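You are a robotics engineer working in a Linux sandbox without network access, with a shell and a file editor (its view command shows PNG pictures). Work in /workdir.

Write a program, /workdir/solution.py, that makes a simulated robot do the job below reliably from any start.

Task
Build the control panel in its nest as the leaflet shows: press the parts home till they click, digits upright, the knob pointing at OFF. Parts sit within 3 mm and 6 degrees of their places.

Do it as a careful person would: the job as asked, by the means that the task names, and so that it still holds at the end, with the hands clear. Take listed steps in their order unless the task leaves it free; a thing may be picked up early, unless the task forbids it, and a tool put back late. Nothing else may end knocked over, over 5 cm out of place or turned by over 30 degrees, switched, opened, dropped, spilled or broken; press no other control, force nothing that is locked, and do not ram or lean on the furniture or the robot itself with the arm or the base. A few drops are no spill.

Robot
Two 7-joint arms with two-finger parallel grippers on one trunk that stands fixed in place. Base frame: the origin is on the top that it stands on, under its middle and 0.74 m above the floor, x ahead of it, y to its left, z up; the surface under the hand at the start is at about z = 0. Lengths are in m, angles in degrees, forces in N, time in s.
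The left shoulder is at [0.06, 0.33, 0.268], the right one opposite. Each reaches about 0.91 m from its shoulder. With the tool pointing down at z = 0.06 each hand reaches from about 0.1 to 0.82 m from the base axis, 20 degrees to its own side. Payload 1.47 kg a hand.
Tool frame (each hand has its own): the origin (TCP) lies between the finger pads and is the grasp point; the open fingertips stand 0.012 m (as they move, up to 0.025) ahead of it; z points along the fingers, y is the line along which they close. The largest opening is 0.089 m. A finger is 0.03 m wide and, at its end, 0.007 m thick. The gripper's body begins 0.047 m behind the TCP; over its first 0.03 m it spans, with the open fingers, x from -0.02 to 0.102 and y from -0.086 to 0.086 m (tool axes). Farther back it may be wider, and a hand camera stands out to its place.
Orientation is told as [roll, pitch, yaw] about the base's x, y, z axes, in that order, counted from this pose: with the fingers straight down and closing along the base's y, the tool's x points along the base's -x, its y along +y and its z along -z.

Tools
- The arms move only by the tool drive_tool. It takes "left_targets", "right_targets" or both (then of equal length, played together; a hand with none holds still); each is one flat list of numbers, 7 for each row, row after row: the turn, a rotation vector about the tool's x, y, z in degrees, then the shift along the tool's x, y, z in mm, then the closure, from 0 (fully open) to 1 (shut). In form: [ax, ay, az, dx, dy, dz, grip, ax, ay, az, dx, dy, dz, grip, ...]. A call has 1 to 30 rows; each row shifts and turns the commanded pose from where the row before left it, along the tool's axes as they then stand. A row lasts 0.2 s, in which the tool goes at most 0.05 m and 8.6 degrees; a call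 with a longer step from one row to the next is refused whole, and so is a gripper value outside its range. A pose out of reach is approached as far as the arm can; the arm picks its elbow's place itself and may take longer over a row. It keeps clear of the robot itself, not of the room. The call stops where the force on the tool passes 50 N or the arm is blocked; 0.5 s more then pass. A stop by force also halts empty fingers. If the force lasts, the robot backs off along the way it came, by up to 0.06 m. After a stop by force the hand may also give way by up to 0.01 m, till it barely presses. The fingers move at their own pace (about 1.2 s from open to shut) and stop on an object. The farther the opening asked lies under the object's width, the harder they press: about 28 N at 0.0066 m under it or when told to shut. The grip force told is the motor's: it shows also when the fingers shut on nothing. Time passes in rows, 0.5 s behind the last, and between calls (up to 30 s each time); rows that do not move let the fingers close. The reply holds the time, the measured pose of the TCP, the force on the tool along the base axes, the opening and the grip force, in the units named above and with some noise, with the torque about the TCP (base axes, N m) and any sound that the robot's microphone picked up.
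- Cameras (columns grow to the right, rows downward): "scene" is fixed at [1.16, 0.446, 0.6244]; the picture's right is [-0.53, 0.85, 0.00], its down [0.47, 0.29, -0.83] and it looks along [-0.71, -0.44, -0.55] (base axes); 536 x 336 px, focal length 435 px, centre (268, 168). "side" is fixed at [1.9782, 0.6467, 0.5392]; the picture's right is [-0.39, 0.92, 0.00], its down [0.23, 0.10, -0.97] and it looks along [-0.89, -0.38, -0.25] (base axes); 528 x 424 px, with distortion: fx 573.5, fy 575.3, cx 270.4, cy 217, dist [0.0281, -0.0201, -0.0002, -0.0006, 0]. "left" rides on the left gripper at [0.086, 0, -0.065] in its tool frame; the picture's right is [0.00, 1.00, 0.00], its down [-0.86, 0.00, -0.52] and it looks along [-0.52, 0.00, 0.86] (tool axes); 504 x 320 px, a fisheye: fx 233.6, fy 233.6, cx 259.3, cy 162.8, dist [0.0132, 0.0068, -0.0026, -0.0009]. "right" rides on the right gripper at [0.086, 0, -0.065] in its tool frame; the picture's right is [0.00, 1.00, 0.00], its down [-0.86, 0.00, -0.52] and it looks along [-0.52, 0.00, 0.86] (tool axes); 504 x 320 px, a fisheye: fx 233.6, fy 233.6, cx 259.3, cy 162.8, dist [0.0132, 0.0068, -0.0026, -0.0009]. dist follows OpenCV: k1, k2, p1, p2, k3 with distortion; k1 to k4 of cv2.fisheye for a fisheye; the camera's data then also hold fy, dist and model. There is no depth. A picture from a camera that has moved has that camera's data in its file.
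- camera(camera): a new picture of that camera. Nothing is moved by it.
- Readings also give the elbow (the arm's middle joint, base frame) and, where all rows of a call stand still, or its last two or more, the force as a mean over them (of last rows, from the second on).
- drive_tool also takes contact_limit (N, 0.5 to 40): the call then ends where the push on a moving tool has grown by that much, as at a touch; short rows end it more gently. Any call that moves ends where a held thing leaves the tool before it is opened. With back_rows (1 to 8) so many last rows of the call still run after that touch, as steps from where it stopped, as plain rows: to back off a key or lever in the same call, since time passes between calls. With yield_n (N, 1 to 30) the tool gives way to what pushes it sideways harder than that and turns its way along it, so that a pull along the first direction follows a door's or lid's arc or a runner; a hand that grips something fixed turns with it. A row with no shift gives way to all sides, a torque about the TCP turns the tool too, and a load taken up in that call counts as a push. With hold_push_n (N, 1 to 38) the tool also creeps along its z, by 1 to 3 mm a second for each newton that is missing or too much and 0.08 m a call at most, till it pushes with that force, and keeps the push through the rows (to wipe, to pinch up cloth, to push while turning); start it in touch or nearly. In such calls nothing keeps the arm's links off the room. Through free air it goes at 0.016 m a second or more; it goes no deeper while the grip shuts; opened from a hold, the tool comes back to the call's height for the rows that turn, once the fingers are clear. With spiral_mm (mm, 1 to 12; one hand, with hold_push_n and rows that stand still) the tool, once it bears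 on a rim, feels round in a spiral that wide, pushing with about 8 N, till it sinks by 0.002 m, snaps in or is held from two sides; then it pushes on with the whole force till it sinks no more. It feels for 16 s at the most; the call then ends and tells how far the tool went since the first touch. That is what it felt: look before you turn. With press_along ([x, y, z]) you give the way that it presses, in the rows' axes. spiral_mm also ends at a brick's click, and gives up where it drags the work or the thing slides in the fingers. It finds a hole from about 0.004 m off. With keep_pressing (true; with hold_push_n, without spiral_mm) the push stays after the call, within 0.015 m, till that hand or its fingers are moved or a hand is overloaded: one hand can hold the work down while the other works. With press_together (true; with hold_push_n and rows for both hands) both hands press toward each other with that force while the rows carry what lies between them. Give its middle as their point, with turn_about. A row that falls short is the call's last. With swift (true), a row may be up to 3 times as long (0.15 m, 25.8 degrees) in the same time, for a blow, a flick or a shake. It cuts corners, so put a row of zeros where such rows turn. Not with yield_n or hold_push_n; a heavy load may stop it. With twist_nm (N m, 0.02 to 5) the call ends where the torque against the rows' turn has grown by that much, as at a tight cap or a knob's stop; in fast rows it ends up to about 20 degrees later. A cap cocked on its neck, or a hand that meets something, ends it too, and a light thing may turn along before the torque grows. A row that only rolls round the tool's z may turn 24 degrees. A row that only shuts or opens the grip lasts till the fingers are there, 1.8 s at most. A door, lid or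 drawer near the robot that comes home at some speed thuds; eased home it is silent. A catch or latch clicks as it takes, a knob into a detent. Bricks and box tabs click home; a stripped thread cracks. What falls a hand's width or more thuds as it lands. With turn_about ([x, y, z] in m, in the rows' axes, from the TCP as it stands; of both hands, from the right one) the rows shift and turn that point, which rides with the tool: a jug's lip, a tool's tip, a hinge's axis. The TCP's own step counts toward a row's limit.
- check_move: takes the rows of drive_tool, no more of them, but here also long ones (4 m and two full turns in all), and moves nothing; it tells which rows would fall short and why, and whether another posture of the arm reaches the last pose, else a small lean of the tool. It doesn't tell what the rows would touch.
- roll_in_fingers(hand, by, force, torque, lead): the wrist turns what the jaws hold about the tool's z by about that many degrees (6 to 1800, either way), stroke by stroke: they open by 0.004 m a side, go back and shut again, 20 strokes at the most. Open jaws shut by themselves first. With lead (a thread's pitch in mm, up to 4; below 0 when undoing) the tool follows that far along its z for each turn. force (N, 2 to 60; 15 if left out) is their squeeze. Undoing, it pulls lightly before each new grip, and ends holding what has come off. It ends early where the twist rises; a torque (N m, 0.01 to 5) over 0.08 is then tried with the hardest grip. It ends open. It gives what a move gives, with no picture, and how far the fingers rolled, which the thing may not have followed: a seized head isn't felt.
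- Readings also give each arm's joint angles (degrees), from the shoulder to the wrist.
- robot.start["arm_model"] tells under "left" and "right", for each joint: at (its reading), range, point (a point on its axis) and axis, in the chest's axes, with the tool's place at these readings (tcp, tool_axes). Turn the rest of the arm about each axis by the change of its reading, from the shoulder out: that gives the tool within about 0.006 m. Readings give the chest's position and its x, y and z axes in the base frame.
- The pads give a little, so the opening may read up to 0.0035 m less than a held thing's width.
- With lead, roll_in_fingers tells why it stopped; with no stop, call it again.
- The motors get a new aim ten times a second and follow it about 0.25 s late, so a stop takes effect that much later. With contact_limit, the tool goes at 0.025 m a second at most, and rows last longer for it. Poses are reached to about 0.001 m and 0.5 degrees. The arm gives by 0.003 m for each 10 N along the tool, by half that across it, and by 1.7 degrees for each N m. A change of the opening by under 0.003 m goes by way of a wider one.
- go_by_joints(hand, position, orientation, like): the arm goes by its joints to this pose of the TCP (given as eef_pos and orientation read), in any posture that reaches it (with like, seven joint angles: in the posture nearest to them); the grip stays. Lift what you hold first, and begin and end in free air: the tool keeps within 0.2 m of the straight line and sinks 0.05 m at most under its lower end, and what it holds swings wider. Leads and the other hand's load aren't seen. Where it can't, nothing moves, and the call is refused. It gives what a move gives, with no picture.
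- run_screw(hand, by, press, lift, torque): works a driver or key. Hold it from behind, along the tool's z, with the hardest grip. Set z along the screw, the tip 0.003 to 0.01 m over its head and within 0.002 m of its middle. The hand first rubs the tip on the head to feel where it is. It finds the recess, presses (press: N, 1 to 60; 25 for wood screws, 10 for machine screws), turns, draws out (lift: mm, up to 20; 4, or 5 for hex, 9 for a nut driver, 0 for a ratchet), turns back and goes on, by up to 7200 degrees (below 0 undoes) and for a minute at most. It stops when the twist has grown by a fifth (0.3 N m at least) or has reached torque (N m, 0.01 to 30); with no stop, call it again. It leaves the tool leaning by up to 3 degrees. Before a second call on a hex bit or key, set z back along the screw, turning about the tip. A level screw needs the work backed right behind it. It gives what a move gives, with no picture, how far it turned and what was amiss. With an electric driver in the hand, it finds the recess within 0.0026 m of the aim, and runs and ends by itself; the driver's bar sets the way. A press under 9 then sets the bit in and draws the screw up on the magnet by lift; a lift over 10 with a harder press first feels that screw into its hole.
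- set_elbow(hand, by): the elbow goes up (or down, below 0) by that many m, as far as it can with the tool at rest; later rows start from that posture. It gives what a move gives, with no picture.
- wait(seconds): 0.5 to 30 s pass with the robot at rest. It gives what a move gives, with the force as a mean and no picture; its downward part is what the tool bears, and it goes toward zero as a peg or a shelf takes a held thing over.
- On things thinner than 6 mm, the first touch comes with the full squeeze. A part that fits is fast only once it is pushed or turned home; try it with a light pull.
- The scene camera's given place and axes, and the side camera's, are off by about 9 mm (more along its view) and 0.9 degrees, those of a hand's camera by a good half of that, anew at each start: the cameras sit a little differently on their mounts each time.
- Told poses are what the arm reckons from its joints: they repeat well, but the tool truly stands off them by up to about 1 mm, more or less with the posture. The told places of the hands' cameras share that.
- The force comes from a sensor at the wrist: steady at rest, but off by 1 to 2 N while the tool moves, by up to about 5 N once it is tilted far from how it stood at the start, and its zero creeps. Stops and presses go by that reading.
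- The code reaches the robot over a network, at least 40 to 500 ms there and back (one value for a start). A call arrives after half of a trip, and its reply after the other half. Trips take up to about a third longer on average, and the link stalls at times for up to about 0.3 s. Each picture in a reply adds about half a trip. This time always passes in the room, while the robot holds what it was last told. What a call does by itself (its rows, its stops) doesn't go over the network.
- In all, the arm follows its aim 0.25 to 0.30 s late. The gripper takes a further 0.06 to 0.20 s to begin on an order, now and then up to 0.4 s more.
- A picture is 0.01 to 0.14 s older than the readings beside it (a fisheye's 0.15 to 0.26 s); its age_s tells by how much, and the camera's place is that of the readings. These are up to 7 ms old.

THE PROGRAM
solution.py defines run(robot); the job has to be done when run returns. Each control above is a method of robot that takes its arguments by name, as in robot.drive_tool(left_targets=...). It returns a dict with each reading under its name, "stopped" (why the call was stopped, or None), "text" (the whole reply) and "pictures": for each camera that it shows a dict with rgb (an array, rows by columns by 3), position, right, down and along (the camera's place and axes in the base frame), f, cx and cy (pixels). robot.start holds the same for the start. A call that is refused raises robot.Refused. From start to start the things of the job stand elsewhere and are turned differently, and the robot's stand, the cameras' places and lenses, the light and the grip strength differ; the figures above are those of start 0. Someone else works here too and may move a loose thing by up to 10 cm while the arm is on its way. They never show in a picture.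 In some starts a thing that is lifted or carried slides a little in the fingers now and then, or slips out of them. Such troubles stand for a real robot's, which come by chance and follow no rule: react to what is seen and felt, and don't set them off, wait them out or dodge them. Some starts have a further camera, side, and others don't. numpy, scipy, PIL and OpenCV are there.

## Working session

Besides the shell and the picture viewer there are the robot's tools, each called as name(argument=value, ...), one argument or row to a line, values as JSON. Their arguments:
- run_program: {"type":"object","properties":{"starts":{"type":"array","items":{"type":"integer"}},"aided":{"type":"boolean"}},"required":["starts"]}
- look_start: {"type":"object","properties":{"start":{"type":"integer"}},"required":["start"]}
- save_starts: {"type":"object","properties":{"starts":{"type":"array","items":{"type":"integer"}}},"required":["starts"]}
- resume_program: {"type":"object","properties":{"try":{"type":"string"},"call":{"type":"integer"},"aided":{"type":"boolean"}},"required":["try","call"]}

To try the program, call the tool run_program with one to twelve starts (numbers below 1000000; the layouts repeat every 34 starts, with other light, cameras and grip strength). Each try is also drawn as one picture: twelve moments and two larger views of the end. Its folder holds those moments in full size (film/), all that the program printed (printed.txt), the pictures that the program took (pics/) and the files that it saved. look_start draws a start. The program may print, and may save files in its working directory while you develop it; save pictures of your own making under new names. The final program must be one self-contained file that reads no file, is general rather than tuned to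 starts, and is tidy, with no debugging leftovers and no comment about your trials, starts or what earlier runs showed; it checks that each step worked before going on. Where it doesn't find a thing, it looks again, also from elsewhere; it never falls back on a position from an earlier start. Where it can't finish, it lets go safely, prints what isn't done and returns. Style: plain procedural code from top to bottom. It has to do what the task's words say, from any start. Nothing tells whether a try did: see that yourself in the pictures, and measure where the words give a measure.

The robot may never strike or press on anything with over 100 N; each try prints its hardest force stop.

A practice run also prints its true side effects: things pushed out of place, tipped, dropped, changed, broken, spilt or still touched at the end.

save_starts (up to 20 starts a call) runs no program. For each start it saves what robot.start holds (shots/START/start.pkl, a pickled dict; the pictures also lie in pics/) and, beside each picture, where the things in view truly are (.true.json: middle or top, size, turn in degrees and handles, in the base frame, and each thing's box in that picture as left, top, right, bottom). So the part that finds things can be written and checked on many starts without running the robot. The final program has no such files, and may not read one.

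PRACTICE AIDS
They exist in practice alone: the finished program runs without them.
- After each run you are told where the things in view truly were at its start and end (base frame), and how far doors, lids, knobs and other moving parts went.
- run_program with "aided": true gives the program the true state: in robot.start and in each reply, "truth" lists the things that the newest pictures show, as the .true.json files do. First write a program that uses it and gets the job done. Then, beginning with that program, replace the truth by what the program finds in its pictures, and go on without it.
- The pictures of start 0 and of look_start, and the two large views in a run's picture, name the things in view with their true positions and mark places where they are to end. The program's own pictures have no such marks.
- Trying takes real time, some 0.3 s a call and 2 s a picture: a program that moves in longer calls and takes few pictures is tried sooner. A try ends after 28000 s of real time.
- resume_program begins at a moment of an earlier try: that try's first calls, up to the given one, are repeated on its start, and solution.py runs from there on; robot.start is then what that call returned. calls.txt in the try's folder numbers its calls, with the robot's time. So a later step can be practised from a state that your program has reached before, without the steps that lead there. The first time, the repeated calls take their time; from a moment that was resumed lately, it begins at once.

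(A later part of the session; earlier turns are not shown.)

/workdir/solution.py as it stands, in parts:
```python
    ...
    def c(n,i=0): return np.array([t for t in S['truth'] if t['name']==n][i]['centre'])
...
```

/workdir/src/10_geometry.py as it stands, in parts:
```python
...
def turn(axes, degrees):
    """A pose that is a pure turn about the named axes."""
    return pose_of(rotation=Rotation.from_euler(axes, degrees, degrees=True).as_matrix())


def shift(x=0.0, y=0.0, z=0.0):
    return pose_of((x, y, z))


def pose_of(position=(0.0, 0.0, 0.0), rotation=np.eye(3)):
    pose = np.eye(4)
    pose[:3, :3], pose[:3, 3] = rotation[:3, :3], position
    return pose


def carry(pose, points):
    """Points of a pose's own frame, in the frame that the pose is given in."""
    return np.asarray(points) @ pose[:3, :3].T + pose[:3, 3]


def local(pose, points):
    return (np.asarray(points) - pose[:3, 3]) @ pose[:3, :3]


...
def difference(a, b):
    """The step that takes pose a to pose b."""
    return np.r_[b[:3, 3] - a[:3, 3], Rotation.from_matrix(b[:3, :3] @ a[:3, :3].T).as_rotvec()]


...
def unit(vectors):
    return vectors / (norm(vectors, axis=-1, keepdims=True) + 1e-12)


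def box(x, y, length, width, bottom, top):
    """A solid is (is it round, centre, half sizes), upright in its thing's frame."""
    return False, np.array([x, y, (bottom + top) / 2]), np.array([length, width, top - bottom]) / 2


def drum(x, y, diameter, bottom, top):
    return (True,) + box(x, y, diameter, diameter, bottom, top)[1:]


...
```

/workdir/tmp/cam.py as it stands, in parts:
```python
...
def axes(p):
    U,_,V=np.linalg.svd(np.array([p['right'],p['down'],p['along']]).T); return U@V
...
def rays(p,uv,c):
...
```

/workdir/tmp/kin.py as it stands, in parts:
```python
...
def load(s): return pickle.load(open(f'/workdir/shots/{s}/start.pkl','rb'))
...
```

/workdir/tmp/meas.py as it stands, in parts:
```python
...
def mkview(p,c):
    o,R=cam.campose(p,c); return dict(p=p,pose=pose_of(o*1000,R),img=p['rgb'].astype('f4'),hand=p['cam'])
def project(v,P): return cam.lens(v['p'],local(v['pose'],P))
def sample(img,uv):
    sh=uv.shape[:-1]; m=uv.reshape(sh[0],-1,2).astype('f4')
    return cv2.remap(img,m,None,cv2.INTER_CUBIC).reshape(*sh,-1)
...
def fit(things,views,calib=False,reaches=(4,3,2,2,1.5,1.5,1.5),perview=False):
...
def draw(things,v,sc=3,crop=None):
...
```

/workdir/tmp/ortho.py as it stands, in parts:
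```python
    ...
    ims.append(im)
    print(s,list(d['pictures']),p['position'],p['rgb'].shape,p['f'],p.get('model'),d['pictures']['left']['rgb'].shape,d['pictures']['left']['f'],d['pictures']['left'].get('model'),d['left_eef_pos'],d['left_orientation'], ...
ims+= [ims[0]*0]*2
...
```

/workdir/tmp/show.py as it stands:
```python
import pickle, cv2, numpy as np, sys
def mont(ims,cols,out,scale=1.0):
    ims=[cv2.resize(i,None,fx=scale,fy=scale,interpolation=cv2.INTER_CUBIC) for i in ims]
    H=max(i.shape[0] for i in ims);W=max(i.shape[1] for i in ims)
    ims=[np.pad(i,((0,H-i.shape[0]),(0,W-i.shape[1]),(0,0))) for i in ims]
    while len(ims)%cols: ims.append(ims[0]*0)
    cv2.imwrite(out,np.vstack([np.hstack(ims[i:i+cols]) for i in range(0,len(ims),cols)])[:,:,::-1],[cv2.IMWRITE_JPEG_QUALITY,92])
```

```bash
cd /workdir; cat > src/00_head.py <<'E'
"""Builds the control panel in its nest, step by step as the leaflet shows.

Lengths are in mm and angles in degrees. A pose is a 4 x 4 matrix in the base frame.
"""
from itertools import combinations, product
from types import SimpleNamespace

import cv2
import numpy as np
from numpy.linalg import inv, norm
from scipy import ndimage
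from scipy.optimize import least_squares
from scipy.spatial.transform import Rotation

# The robot, its newest readings and all that is known of the bench.
job = SimpleNamespace()


E
cat > src/30_arms.py <<'E'
# ------------------------------------------------------------------ the arms

SIDE = {"left": 1, "right": -1}
OTHER = {"left": "right", "right": "left"}
SHOULDER = {hand: np.array([60.0, 330.0 * side, 267.9]) for hand, side in SIDE.items()}
SIGNS = {hand: np.array([-side, 1] * 3 + [-side]) for hand, side in SIDE.items()}
LINKS = np.array([(0, 0, 0), (0, 0, 0), (0, 0, 293), (52.5, 0, 0), (-77.5, 0, 342.5), (0, 0, 0), (-76, 0, 97)])
FLANGE = shift(z=149.8) @ turn("z", 180)
JOINT_RANGE = np.array([(-175, -116, -175, -3, -175, -95, -175), (175, 118, 175, 181, 175, 178, 175)])
DOWN = turn("y", 180)
WIDEST = 88.8
CAMERA = shift(86.3, 0, -65) @ turn("zy", (90, -31.15))


def link_poses(hand, joints):
    """For each row of joint angles the poses of the seven links and, last, of the tool."""
    angles = np.radians(np.atleast_2d(joints) * SIGNS[hand])
    pose, poses = pose_of(SHOULDER[hand]), []
    for index, link in enumerate(LINKS):
        a, b = (2, 0) if index % 2 else (0, 1)
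        step = np.tile(pose_of(link), (len(angles), 1, 1))
        step[:, a, a] = step[:, b, b] = np.cos(angles[:, index])
        step[:, b, a] = np.sin(angles[:, index])
        step[:, a, b] = -step[:, b, a]
        pose = pose @ step
        poses.append(pose)
    return np.stack(poses + [pose @ FLANGE], 1)


def in_range(joints, margin):
    return np.all((joints > JOINT_RANGE[0] + margin) & (joints < JOINT_RANGE[1] - margin), -1)


def awkwardness(joints):
    """Least with the elbow straight above the line from shoulder to wrist and no joint near its end."""
    return ((joints[..., 2] / 60) ** 2 + (joints[..., 4] / 90) ** 2 + np.maximum(joints[..., 3] - 160, 0) / 8
            + np.maximum(np.abs(joints[..., 6]) - 150, 0) / 10 + np.maximum(45 - joints[..., 3], 0) / 15)


def postures(hand, tool):
    """Joint angles that put the tool at this pose, the easiest first. The wrist's place round the tool is free."""
    swing = np.radians([0] + [side * angle for angle in (5, 12, 20, 30, 45, 60, 80, 100) for side in (1, -1)])[:, None]
    z7 = tool[:3, 2]
    behind = tool[:3, 3] - (FLANGE[2, 3] + LINKS[6, 2]) * z7 - SHOULDER[hand]
    inward = unit(np.cross((-behind[1], behind[0], 0), z7))
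    x6 = np.cos(swing) * inward + np.sin(swing) * np.cross(z7, inward)
    y6 = np.cross(z7, x6)
    wrist = behind - LINKS[6, 0] * x6
    upper, fore = LINKS[2, 2] + 1j * LINKS[3, 0], LINKS[4, 2] + 1j * LINKS[4, 0]
    bend = ((wrist ** 2).sum(1) - abs(upper) ** 2 - abs(fore) ** 2) / (2 * abs(upper * fore))
    q4 = np.arccos(np.clip(bend, -1, 1)) + np.angle(upper / fore)
    lean = np.angle(fore + upper * np.exp(-1j * q4))[:, None]
    line = unit(wrist)
    along = (y6 * line).sum(1, keepdims=True)
    across = unit(y6 - along * line)
    share = -along / np.tan(lean) / np.sqrt(1 - along ** 2 + 1e-12)
    aside = share * across + np.sqrt(np.maximum(1 - share ** 2, 0)) * np.cross(line, across)
    z4, x4 = np.cos(lean) * line + np.sin(lean) * aside, np.sin(lean) * line - np.cos(lean) * aside
    y4 = np.cross(z4, x4)
    z3 = np.cos(q4)[:, None] * z4 - np.sin(q4)[:, None] * x4
    x3 = np.cross(y4, z3)
    q3 = np.arctan(-y4[:, 2] / (x3[:, 2] + 1e-9))
    y2 = np.sin(q3)[:, None] * x3 + np.cos(q3)[:, None] * y4
    q1 = np.arctan2(-y2[:, 0], y2[:, 1])
    q2 = np.arctan2(z3[:, 0] * np.cos(q1) + z3[:, 1] * np.sin(q1), z3[:, 2])
    q5 = np.arctan2(-(y6 * x4).sum(1), (y6 * y4).sum(1))
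    q6 = np.arctan2(np.cross(y6, z4) @ z7, z4 @ z7)
    q7 = np.arctan2(-y6 @ tool[:3, 0], -x6 @ tool[:3, 0])
    joints = np.degrees(np.c_[q1, q2, q3, q4, q5, q6, q7]) * SIGNS[hand]
    joints = joints[(np.abs(bend) < 0.998) & (np.abs(share[:, 0]) < 1) & in_range(joints, 4)]
    return joints[np.argsort(awkwardness(joints))]


E
cat > src/xbase.py <<'E'
import pickle,time
PICS=[]
def note(r):
    job.read.update(r); return r
def tool_pose(h): return pose_of(1000*np.array(job.read[h+'_eef_pos']),turn('xyz',job.read[h+'_orientation'])@DOWN)
def joints_of(h): return np.array(job.read[h+'_joint angles'])
def goj(h,T):
    Q=postures(h,T)
    if not len(Q): print('no posture',T[:3,3]); return False
    q=Q[0]; t=job.read['time']
    try: r=note(job.robot.go_by_joints(hand=h,position=list(T[:3,3]/1000),orientation=list(Rotation.from_matrix((T@DOWN)[:3,:3]).as_euler('xyz',degrees=True)),like=list(q)))
    except job.robot.Refused as e: print('REFUSED',e); return False
    job.cmd[h]=T
    d=difference(T,tool_pose(h))
    if VERB or r['stopped'] or abs(joints_of(h)-q).max()>3: print('goj',round(job.read['time']-t,1),q.round(),(joints_of(h)-q).round(1),d[:3].round(1),np.degrees(d[3:]).round(1),r['stopped'],extra(r))
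    return True
def extra(r): return [l for l in r['text'].split('\n') if not l.startswith(('left_','right_','time','chest','right joints','left joints'))]
def rows(h,rs,**kw):
    return note(job.robot.drive_tool(**{h+'_targets':[float(x) for r in rs for x in r]},**kw))
def snap(c,tag=''):
    r=note(job.robot.camera(camera=c)); p=dict(r['pictures'][c]); p['tag']=tag; p['cam']=c
    p['S']={k:v for k,v in job.read.items() if k!='pictures'}
    PICS.append(p); return p
def aim(pt,dist,yaw,pitch=0):
    R=turn('z',yaw)@turn('y',pitch)@DOWN
    return pose_of(np.array(pt)-carry(R@CAMERA,(0,0,dist)),R)
def at(x,y,z,yaw,pitch=0): return shift(x,y,z)@turn('z',yaw)@turn('y',pitch)@DOWN
def see(h,T,tag=''):
    if goj(h,T): note(job.robot.wait(seconds=0.5)); return snap(h,tag)
def dump(): pickle.dump(PICS,open('pics.pkl','wb'))
VERB=True
np.set_printoptions(suppress=True,linewidth=200)
E
cat src/00_head.py src/10_geometry.py src/30_arms.py src/xbase.py > solution.py; cat >> solution.py <<'E'
def run(robot):
    job.robot=robot; job.read=dict(robot.start); job.cmd={}
    goj('right',at(380,-330,330,90))
    h='left'
    for yaw in (0,60,120,180,240): see(h,at(450,-50,180,yaw),'cal')
    see(h,at(620,-150,130,280),'cal')
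    see(h,at(300,-100,130,250),'cal')
    see(h,at(280,0,100,180),'pole')
    see(h,at(200,0,200,180,-35),'pole')
    see(h,at(170,100,170,230,-25),'pole')
    for yaw in (180,220,270): see(h,aim((150,-140,10),135,yaw),'knob')
    for yaw,p in ((180,0),(250,0),(250,-25),(70,-25)): see(h,aim((231,-80,5),135,yaw,p),'win')
    for yaw,p in ((180,0),(270,-25)): see(h,aim((261,-9,9),135,yaw,p),'upside')
    goj(h,at(400,100,200,270))
    see(h,at(450,0,170,270,-58),'other')
    for yaw,g in ((-90,0),(-90,0.82),(-180,0.82),(90,0.82)):
        goj('right',at(450,-170,200,yaw)); rows('right',[[0,0,0,0,0,0,g]]*3); snap(h,'other')
    goj(h,at(400,150,200,90))
    p0=tool_pose(h)
    for d in (0,0,0.2,0.2,0.2,0.5,1,-0.2,-0.2,-0.2,-0.5,-1,0,20,-20,0):
        rows(h,[[0,0,0,d,0,0,0]]); a=local(p0,tool_pose(h)[:3,3]); note(robot.wait(seconds=0.5)); print(d,a.round(1),local(p0,tool_pose(h)[:3,3]).round(1),job.read['left_orientation'],job.read['left_wrist_force'])
    dump()
E
python3 - <<'E'
exec(open('/workdir/solution.py').read())
for h in SIDE:
  for T in (at(450,0,170,270,-58),at(450,-50,20,30),at(860,0,10,180-22*SIDE[h],55)):
    Q=postures(h,T); print(len(Q),abs(link_poses(h,Q)[:,-1]-T).max(),Q[0].round())
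E
```

```text
12 5.076076377008576e-07 [  58.   46.  -55.  116.  -79.  -87. -140.]
9 2.9866117756682797e-07 [  44.   31.   -0.  111.    0.   38. -106.]
7 4.8298325339146686e-08 [23. 89. -1. 36.  1.  0.  0.]
7 3.6490922639131895e-07 [ 63.  53. -14.  59. -25. 115. -41.]
8 4.3099913682453916e-07 [  -1.   28.   36.  125.  -28.   35. -154.]
7 4.829855271282213e-08 [23. 89. -1. 36.  1.  0.  0.]
```

run_program(
  starts=[0],
)

```text
start 0: the program ran to its end; ended at 131 s after 104 calls; force stops 0; side effects: none; picture: runs/006_start0/film.png
truly, at the start (base frame, m): panel housing middle [0.525, 0.169, 0.015], turned 46.0 degrees; circuit board middle [0.699, -0.175, 0.031], turned 177.0 degrees; light ring middle [0.701, -0.074, 0.013], turned -120.0 degrees; relay middle [0.727, 0.159, 0.009], turned -49.0 degrees; relay middle [0.714, 0.117, 0.009], turned -13.0 degrees; display module middle [0.665, -0.277, 0.01], turned 65.0 degrees; buzzer middle [0.858, -0.034, 0.009], turned 8.0 degrees; fascia middle [0.226, -0.201, 0.015], turned -9.0 degrees; red power button middle [0.176, 0.162, 0.009], turned 9.0 degrees; grey option button middle [0.478, -0.172, 0.009], turned 160.0 degrees; grey option button middle [0.253, 0.153, 0.009], turned -36.0 degrees; grey option button middle [0.218, 0.142, 0.009], turned 53.0 degrees; grey option button middle [0.173, -0.096, 0.009], turned 173.0 degrees; grey option button middle [0.261, -0.009, 0.009], turned 101.0 degrees; green start button middle [0.188, 0.256, 0.009], turned -148.0 degrees; display window middle [0.231, -0.08, 0.006], turned 161.0 degrees
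truly, at the end (base frame, m): panel housing middle [0.525, 0.169, 0.015], turned 46.0 degrees; circuit board middle [0.699, -0.175, 0.031], turned 177.0 degrees; light ring middle [0.701, -0.074, 0.013], turned -120.0 degrees; relay middle [0.727, 0.159, 0.009], turned -49.0 degrees; relay middle [0.714, 0.117, 0.009], turned -13.0 degrees; display module middle [0.665, -0.277, 0.01], turned 65.0 degrees; buzzer middle [0.858, -0.034, 0.009], turned 8.0 degrees; fascia middle [0.226, -0.201, 0.015], turned -9.0 degrees; red power button middle [0.176, 0.162, 0.009], turned 9.0 degrees; grey option button middle [0.478, -0.172, 0.009], turned 160.0 degrees; grey option button middle [0.253, 0.153, 0.009], turned -36.0 degrees; grey option button middle [0.218, 0.142, 0.009], turned 53.0 degrees; grey option button middle [0.173, -0.096, 0.009], turned 173.0 degrees; grey option button middle [0.261, -0.009, 0.009], turned 101.0 degrees; green start button middle [0.188, 0.256, 0.009], turned -148.0 degrees; display window middle [0.231, -0.08, 0.006], turned 161.0 degrees
-0.  -0.1 -0. ] None []
goj 2.2 [ 36.   8.  29. 145.  54.  17.  83.] [ 2.2 -0.3 -2.1  0.   0.6 -0.  -0.4] [0.1 0.2 0.3] [ 0.  -0.2 -0. ] None []
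goj 3.2 [ 78.  25.  -3. 112. -14.  64. -27.] [-2.1 -0.   2.2  0.  -1.   0.1  0.5] [ 0.5  0.4 -0.6] [ 0.   0.1 -0.1] None []
goj 2.8 [ 61.   3.   0. 146.   0.  31.  61.] [-0.  -0.  -0.   0.1 -0.3 -0.3  0.2] [0.3 0.1 0.1] [-0.1 -0.2 -0.1] None []
goj 2.7 [138. -13. -81. 160.  34.   1. 111.] [ 0.1  0.2  0.3 -0.2  3.1  0.3 -2.7] [-0.4  0.4 -0.1] [-0.1  0.2 -0.2] None []
goj 3.1 [ 34.  -9.  -0. 132.   0.  57. 124.] [ 1.6  0.1 -1.7 -0.1 -0.1  0.   0.1] [0.7 0.  0.1] [-0.2  0.1  0.1] None []
goj 6.0 [  58.   46.  -55.  116.  -79.  -87. -140.] [-2.5 -2.3  3.3  0.1 -1.8  2.5 -0.5] [0.5 0.2 0.5] [-0.1  0.1  0. ] None []
goj 4.2 [ 22.  -7.  -0. 130.  -0.  58. -68.] [ 1.6  0.2 -1.5 -0.2 -0.4  0.3  0.3] [0. 0. 0.] [-0.2  0.1  0.1] None []
goj 1.1 [ 22.  -7.  -0. 130.  -0.  58. -68.] [ 1.6  0.2 -1.5 -0.1 -0.4  0.3  0.4] [ 0.  -0.1  0. ] [-0.2  0.1 -0. ] None []
goj 2.8 [ 22.  -7.  -0. 130.   0.  58.  22.] [-4.3  0.1  4.2 -0.   0.5 -0.  -0.4] [ 0.2 -0.1 -0.3] [-0.1 -0.  -0. ] None []
goj 2.8 [ 22.  -7.  -0. 130.   0.  58. 112.] [-4.2 -0.   4.1 -0.1  0.6  0.2 -0.5] [ 0.  -0.2  0.5] [0. 0. 0.] None []
goj 3.9 [ 28. -14.   0. 137.  -0.  58. -62.] [-0.1 -0.1 -0.   0.2  0.2 -0.2 -0.3] [-0.5 -0.1 -0.2] [-0.2  0.  -0.1] None []
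0 [-0.  -0.3 -0. ] [-0.  -0.3 -0. ] [0.0, 0.2, 89.8] [0.6, 0.1, 0.1]
0 [-0.  -0.3 -0. ] [-0.  -0.3 -0. ] [0.0, 0.2, 89.8] [0.6, 0.1, 0.2]
0.2 [-0.  -0.3 -0. ] [-0.  -0.3 -0. ] [0.0, 0.2, 89.8] [0.5, 0.1, 0.3]
0.2 [-0.  -0.3 -0. ] [-0.  -0.3 -0. ] [0.0, 0.2, 89.8] [0.5, 0.1, 0.3]
0.2 [-0.  -0.3 -0. ] [-0.  -0.3 -0. ] [0.0, 0.2, 89.8] [0.3, 0.1, 0.1]
0.5 [ 0.8 -1.1  0.1] [ 0.7 -1.1  0. ] [0.0, 0.2, 89.8] [0.2, 0.3, 0.2]
1 [ 2.2 -0.6  0.2] [ 2.1 -0.6  0.2] [0.0, 0.2, 89.8] [0.3, 0.1, 0.1]
-0.2 [ 2.1 -0.6  0.2] [ 2.1 -0.6  0.2] [0.0, 0.2, 89.8] [0.1, 0.2, 0.2]
-0.2 [ 2.1 -0.6  0.2] [ 2.1 -0.6  0.2] [0.0, 0.2, 89.8] [0.2, 0.1, 0.1]
-0.2 [ 1.  -0.1  0.2] [ 1.1 -0.1  0.2] [0.0, 0.2, 89.8] [0.2, 0.1, 0.1]
-0.5 [ 1.1 -0.1  0.2] [ 1.1 -0.1  0.2] [0.0, 0.2, 89.8] [0.1, 0.1, 0.2]
-1 [-0.3 -0.4  0.4] [-0.2 -0.4  0.4] [0.0, 0.2, 89.8] [0.0, 0.1, 0.2]
0 [-0.2 -0.4  0.4] [-0.2 -0.4  0.4] [0.0, 0.2, 89.8] [0.0, 0.1, 0.2]
20 [20.  -0.6 -0.5] [19.8 -0.6 -0.4] [0.0, 0.2, 89.8] [0.1, 0.1, 0.1]
-20 [-0.2 -0.4 -0.8] [-0.2 -0.4 -0.6] [0.0, 0.2, 89.8] [0.2, -0.2, 0.1]
0 [-0.2 -0.4 -0.6] [-0.2 -0.4 -0.6] [0.0, 0.2, 89.8] [0.4, 0.0, 0.0]
```

```bash
cd /workdir
grep -v ^goj runs/006_start0/printed.txt | head -5; python3 tmp/cal1.py runs/006_start0 | head -1; cat > tmp/t.py <<'E'
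exec(open('tmp/meas.py').read())
P=pickle.load(open('runs/006_start0/pics.pkl','rb'));C=pickle.load(open('runs/006_start0/cal.pkl','rb'))
for i,p in enumerate(P): print(i,p['tag'],end='; ')
V=[mkview(p,C['left']) for p in P]
def plane(v,T,u0,u1,w0,w1,res,step):
    U,W=np.meshgrid(np.arange(u0,u1,res),np.arange(w0,w1,res))
    im=sample(v['img'],project(v,carry(T,np.dstack([U,W,0*U]))))
    im=(255*(im/255).clip(0,1)**0.55).astype('u1')
    for x in range(u0,u1,step):
        cv2.putText(im,str(x),(int((x-u0)/res)-10,12),0,0.35,(255,0,0))
        for y in range(w0,w1,step):
            cv2.circle(im,(int((x-u0)/res),int((y-w0)/res)),1,(255,0,0),-1); cv2.putText(im,str(y),(0,int((y-w0)/res)+4),0,0.35,(255,0,0))
    return im
tp=lambda p: pose_of(1000*np.array(p['S']['right_eef_pos']),turn('xyz',p['S']['right_orientation'])@turn('y',180))
O=[i for i,p in enumerate(P) if p['tag']=='other']
YZ=pose_of((0,0,0),np.array([[0,0,1],[1,0,0],[0,1,0.]])); XZ=pose_of((0,0,0),np.array([[1,0,0],[0,0,-1],[0,1,0.]]))
mont([plane(V[O[1]],tp(P[O[1]])@shift(15)@YZ,-100,100,-160,40,0.33,10),plane(V[O[2]],tp(P[O[2]])@shift(15)@YZ,-100,100,-160,40,0.33,10),plane(V[O[3]],tp(P[O[3]])@shift(0,-10)@XZ,-80,120,-160,40,0.33,10)],3,'tmp/a.jpg')
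mont([P[i]['rgb'][115:215,205:315] for i,p in enumerate(P) if p['tag'] in('knob','win','upside')],5,'tmp/b.jpg',3)
mont([P[i]['rgb'] for i,p in enumerate(P) if p['tag'] in('pole',)],3,'tmp/c.jpg',1.2)
E
python3 tmp/t.py
```

```text
no posture [ 620. -150.  130.]
0 [-0.  -0.3 -0. ] [-0.  -0.3 -0. ] [0.0, 0.2, 89.8] [0.6, 0.1, 0.1]
0 [-0.  -0.3 -0. ] [-0.  -0.3 -0. ] [0.0, 0.2, 89.8] [0.6, 0.1, 0.2]
0.2 [-0.  -0.3 -0. ] [-0.  -0.3 -0. ] [0.0, 0.2, 89.8] [0.5, 0.1, 0.3]
0.2 [-0.  -0.3 -0. ] [-0.  -0.3 -0. ] [0.0, 0.2, 89.8] [0.5, 0.1, 0.3]
left 817 0.4803928103014496 [-1.3653  2.435   8.6338] [-0.7227 -0.0973 -0.3643] [] sd [0.0798 0.1955 0.2792]
0 cal; 1 cal; 2 cal; 3 cal; 4 cal; 5 cal; 6 pole; 7 pole; 8 pole; 9 knob; 10 knob; 11 knob; 12 win; 13 win; 14 win; 15 win; 16 upside; 17 upside; 18 other; 19 other; 20 other; 21 other; 22 other; 
```

View /workdir/tmp/a.jpg

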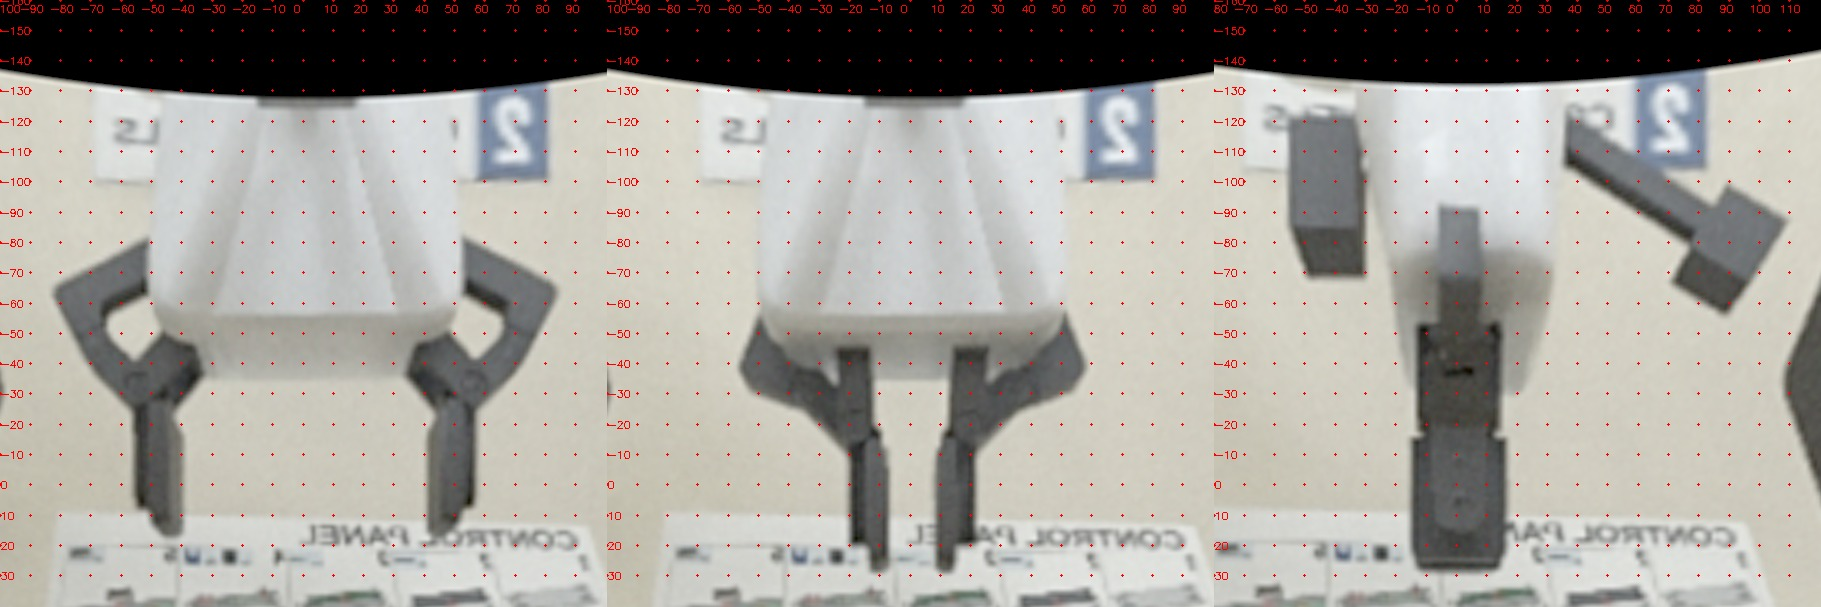

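View /workdir/tmp/b.jpg

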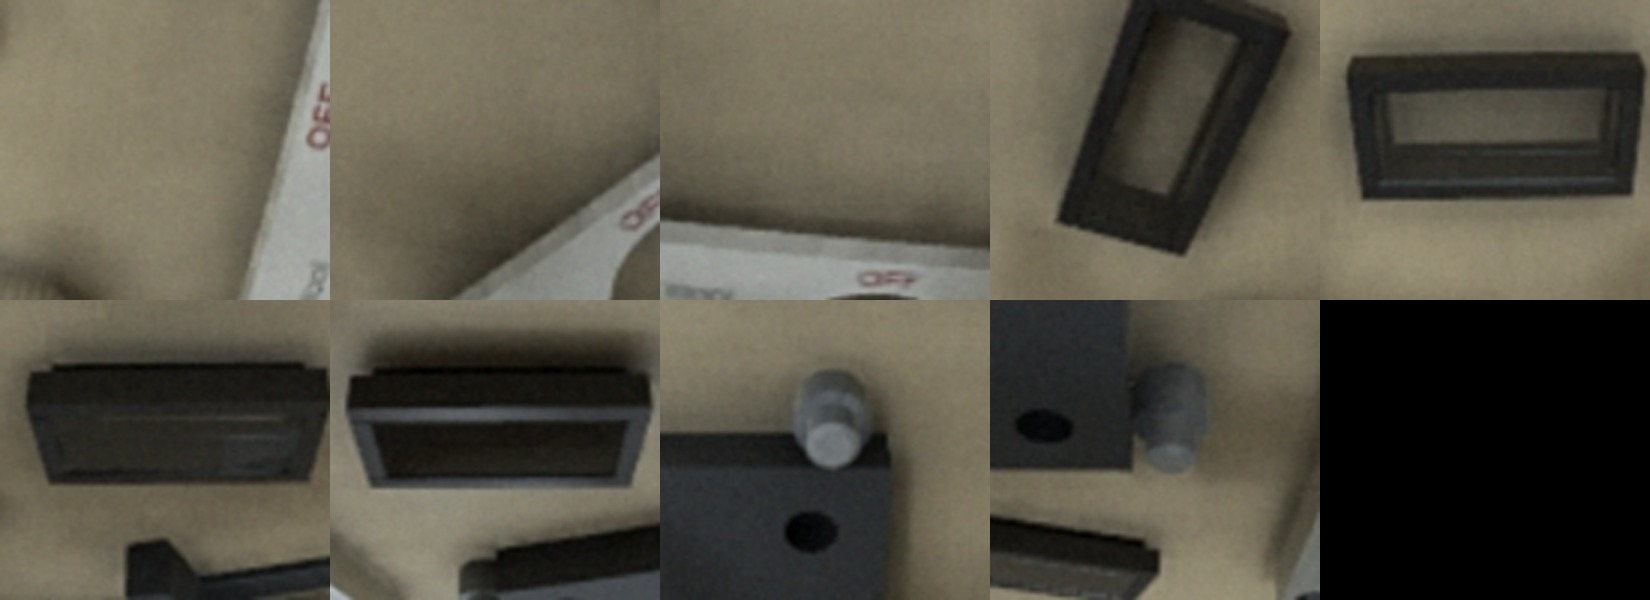

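View /workdir/tmp/c.jpg

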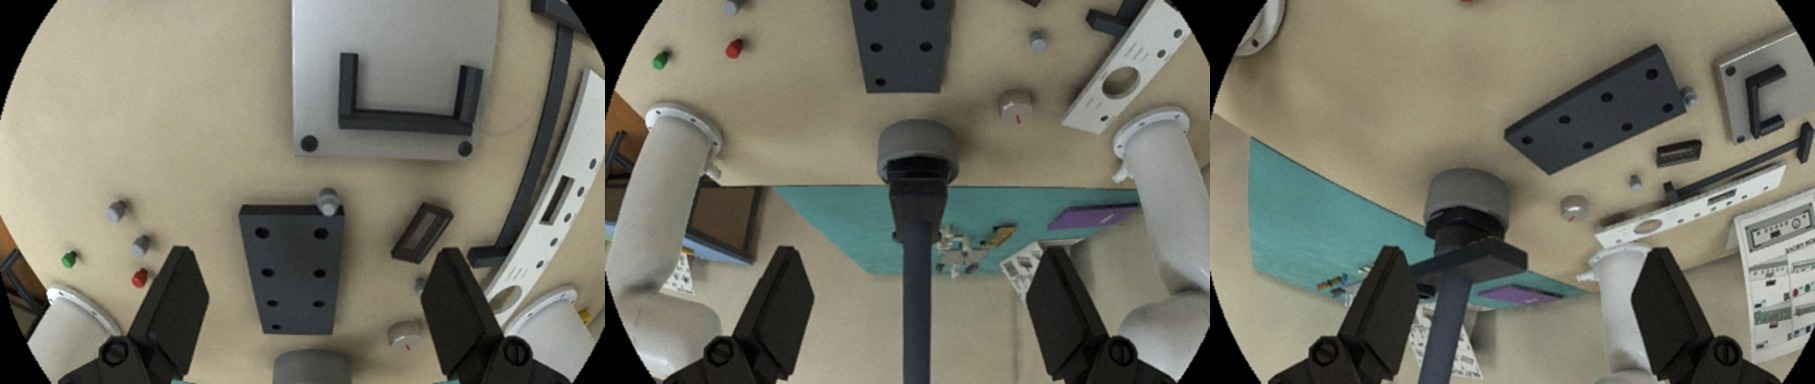

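```bash
cd /workdir
cat >> tmp/meas.py <<'E'
def nest(L=349,yb=51.5,yf=-61.5,t=12,sx=166,sb=43,sf=-53,sd=10,sh=0.6,xi=145.6,xo=154,xa=115.8,yi=29.6,yo=37.5,h=9.2):
    plate=box(0,(yb+yf)/2,L,yb-yf,-t,0)
    br=[box(s*(xi+xo)/2,0,xo-xi,2*yi,0,h) for s in(-1,1)]+[box(s*(xa+xo)/2,u*(yi+yo)/2,xo-xa,yo-yi,0,h) for s in(-1,1) for u in (-1,1)]
    sc=[drum(s*sx,y,sd,0,sh) for s in(-1,1) for y in(sb,sf)]
    return [plate]+br+sc,[plate]+br+sc
def fascia():
    b=box(0,0,290,58,-6,0)
    return [b],[b,drum(-72,0,42.6,0,0),box(40,11,44.6,20.6,0,0)]+[drum(x,-16,9.3,0,0) for x in (-120,-24,2,28,54,80,118)]
def ring(D,d,H):
    b=drum(0,0,D,0,H); return [b],[b,drum(0,0,d,H,H)]
def button(D,d,h,H):
    b=[drum(0,0,D,h,H),drum(0,0,d,0,h)]; return b,b
def labelled(L,W,H,l,w):
    b=box(0,0,L,W,0,H); return [b],[b,box(0,0,l,w,H,H)]
def window(L,W,H,h,l,w,a,b):
    s=[box(0,0,L,W,h,H),box(0,0,l,w,0,h)]; return s,s+[box(0,0,a,b,H,H)]
def knob(D,H,y,l,w):
    b=drum(0,0,D,0,H); return [b],[b,box(0,y,w,l,H,H)]
def tray(L,W,H):
    b=box(0,0,L,W,0,H); return [b],[b]
def rack(x,l,W,H,w,h):
    b=[box(-x,0,l,W,0,H),box(x,0,l,W,0,H),box(0,0,2*x-l,w,0,h)]; return b,b
T=lambda x,y,z,a: shift(x,y,z)@turn('z',a)
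def plane(v,T,u0,u1,w0,w1,res,step):
    U,W=np.meshgrid(np.arange(u0,u1,res),np.arange(w0,w1,res))
    im=sample(v['img'],project(v,carry(T,np.dstack([U,W,0*U]))))
    im=(255*(im/255).clip(0,1)**0.55).astype('u1')
    for x in range(u0,u1,step):
        cv2.putText(im,str(x),(int((x-u0)/res)-10,12),0,0.35,(255,0,0))
        for y in range(w0,w1,step):
            cv2.circle(im,(int((x-u0)/res),int((y-w0)/res)),1,(255,0,0),-1); cv2.putText(im,str(y),(0,int((y-w0)/res)+4),0,0.35,(255,0,0))
    return im
def ground(v,u,w,z):
    o,d=cam.rays(v['p'],np.array([u,w],float),np.zeros(6)); d=v['pose'][:3,:3]@cam.axes(v['p']).T@d; o=v['pose'][:3,3]
    return o+d*(z-o[2])/d[2]
E
cat > tmp/t.py <<'E'
exec(open('tmp/meas.py').read())
P=pickle.load(open('runs/006_start0/pics.pkl','rb'));C=pickle.load(open('runs/006_start0/cal.pkl','rb'))
V=[dict(mkview(p,C['left']),i=i) for i,p in enumerate(P) if p['tag']!='other']
a=ground(V[6],310/1.2,143/1.2,12);b=ground(V[6],465/1.2,148/1.2,12);print(a,b)
tc=[ground(V[6],u/1.2,w/1.2,12) for u,w in((239,216),(344,215),(263,334),(334,334))];print(np.round(tc))
k=ground(V[7],(1016-605)/1.2,112/1.2,20);print(k)
th=[dict(f=nest,T=T(a[0]+166,a[1]-53,12,180),flat=1,par={}),dict(f=fascia,T=T(226,-201,21,-9)@turn('y',0)@turn('x',0),par={}),
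dict(f=tray,T=T(*np.mean(tc,0)[:2],0,0),flat=1,par=dict(L=norm(tc[0]-tc[2]),W=norm(tc[0]-tc[1]),H=12)),
dict(f=window,T=T(231,-80,0,161),flat=1,par=dict(L=50,W=26,H=11,h=5,l=44,w=20,a=42,b=18)),
dict(f=knob,T=T(*k[:2],0,100),flat=1,par=dict(D=35,H=20,y=9,l=12,w=2.5)),
dict(f=button,T=T(261,-9,18,0)@turn('x',180),flat=1,par=dict(D=14,d=8,h=8,H=18))]
fit(th[:1],V,True,(8,8,6,4,3,2))
fit(th[:1]+th[2:],V,True,(4,4,3,3,2,2,2,1.5,1.5),True)
XZ=pose_of((0,0,0),np.array([[1,0,0],[0,0,1],[0,-1,0.]]))
mont([plane(V[5],shift(0,0,10),160,680,-260,-80,0.6,20),plane(V[8],XZ@shift(0,0,0),-120,160,-240,20,0.6,20),draw(th,V[9],4,(120,150,300,260)),plane(V[6],shift(0,0,12),200,480,-240,-60,0.4,20)],2,'tmp/a.jpg')
P=pickle.load(open('runs/005_start20/pics.pkl','rb'));C=pickle.load(open('runs/005_start20/cal.pkl','rb'))
V=[dict(mkview(p,C['left']),i=i) for i,p in enumerate(P[:28])]
th=[dict(f=labelled,T=T(519,147,0,82),flat=1,par=dict(L=44,W=20,H=20,l=41,w=17)),dict(f=labelled,T=T(586,187,0,83),flat=1,par=dict(L=16,W=18,H=17,l=12,w=14)),dict(f=ring,T=T(733,121,0,0),flat=1,par=dict(D=42,d=22,H=26)),dict(f=button,T=T(356,202,0,0),flat=1,par=dict(D=14,d=8,h=8,H=18))]
fit(th,V,True,(4,4,3,3,2,2,2,1.5,1.5),True)
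E
python3 tmp/t.py | grep -v '^[0-9]'
```

```text
[302.8906   2.651   12.    ] [303.6208 -92.878   12.    ]
[[252.  50.  12.]
 [254. -20.  12.]
 [101.  50.  12.]
 [104. -22.  12.]]
[ 89.9391 -99.3091  20.    ]
nest [469.03 -49.27  11.81] -179.96 0.0 {}
nest [469.42 -49.    11.94] -179.86 0.0 {}
tray [179.17  15.32   0.32] 0.13 0.0 {'L': 150.02, 'W': 69.95, 'H': 12.46}
window [231.89 -79.71   0.1 ] 161.34 0.0 {'L': 49.99, 'W': 25.99, 'H': 10.85, 'h': 3.85, 'l': 43.43, 'w': 20.3, 'a': 42.67, 'b': 19.02}
knob [ 87.82 -99.84   0.18] 109.66 0.0 {'D': 35.23, 'H': 19.12, 'y': 8.97, 'l': 11.6, 'w': 0.18}
button [261.33  -8.58  16.68] 0.26 180.0 {'D': 14.11, 'd': 9.0, 'h': 6.71, 'H': 15.35}
labelled [519.4  146.71  -0.51] 81.82 0.0 {'L': 43.79, 'W': 18.38, 'H': 19.57, 'l': 39.77, 'w': 18.38}
labelled [586.55 187.04  -0.38] 82.6 0.0 {'L': 15.62, 'W': 17.71, 'H': 16.76, 'l': 11.39, 'w': 12.32}
ring [733.35 120.61   0.78] -8.52 0.0 {'D': 42.02, 'd': 20.77, 'H': 23.07}
button [356.43 201.27   1.08] 0.91 0.0 {'D': 13.63, 'd': 8.57, 'h': 6.83, 'H': 15.76}
```

View /workdir/tmp/a.jpg

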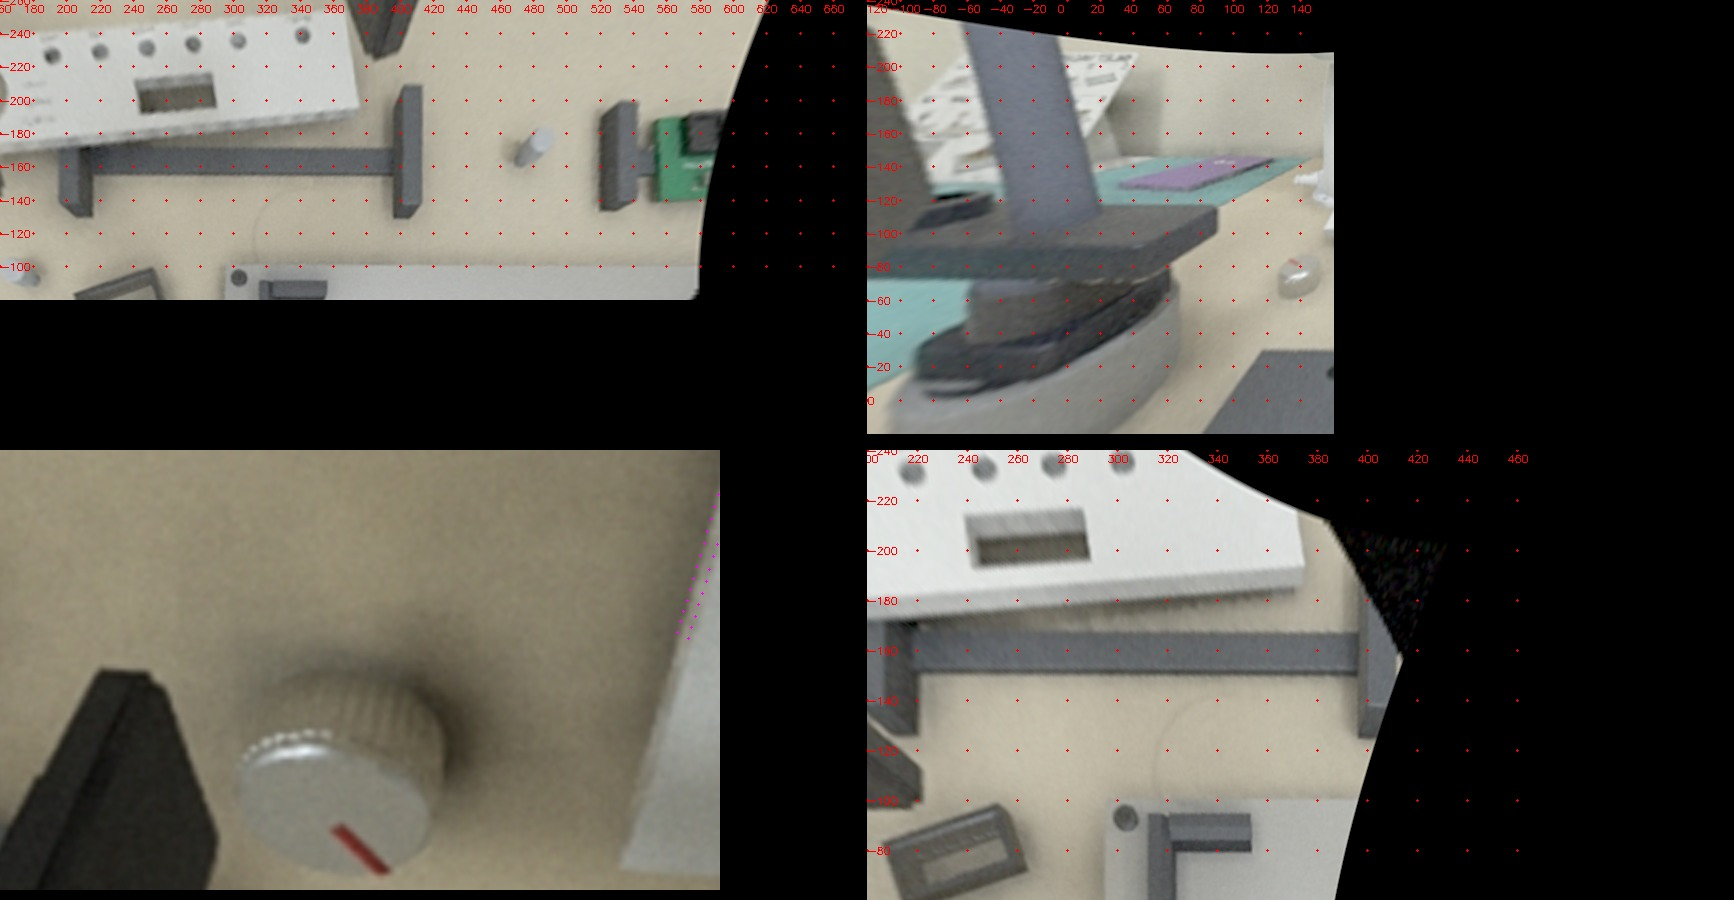

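```bash
cd /workdir
cat src/00_head.py src/10_geometry.py src/30_arms.py src/xbase.py > solution.py; cat >> solution.py <<'E'
VERB=False
def run(robot):
    job.robot=robot; job.read=dict(robot.start); job.cmd={}
    note(robot.drive_tool(left_targets=[0,0,0,0,0,-30,1]*2,right_targets=[0,0,0,0,0,-30,1]*2))
    park=lambda h: goj(h,at(260,330*SIDE[h],450,180))
    park('right')
    B=[t for t in robot.start['truth'] if t['name']=='circuit board'][0]
    for h in ('left','right'):
        s=SIDE[h]
        L=[(480,120,20),(440,160,105),(480,60,200),(480,60,280),(260,100,270),(220,130,190),(260,100,80)]
        if B['centre'][1]<0.2: L+=[(680,100,60),(680,100,280)]
        for x,y,yaw in L: see(h,at(x,y*s,210,yaw*s,10),'survey')
        if h=='left': park(h)
    dump()
E
```

```text
(no output)
```

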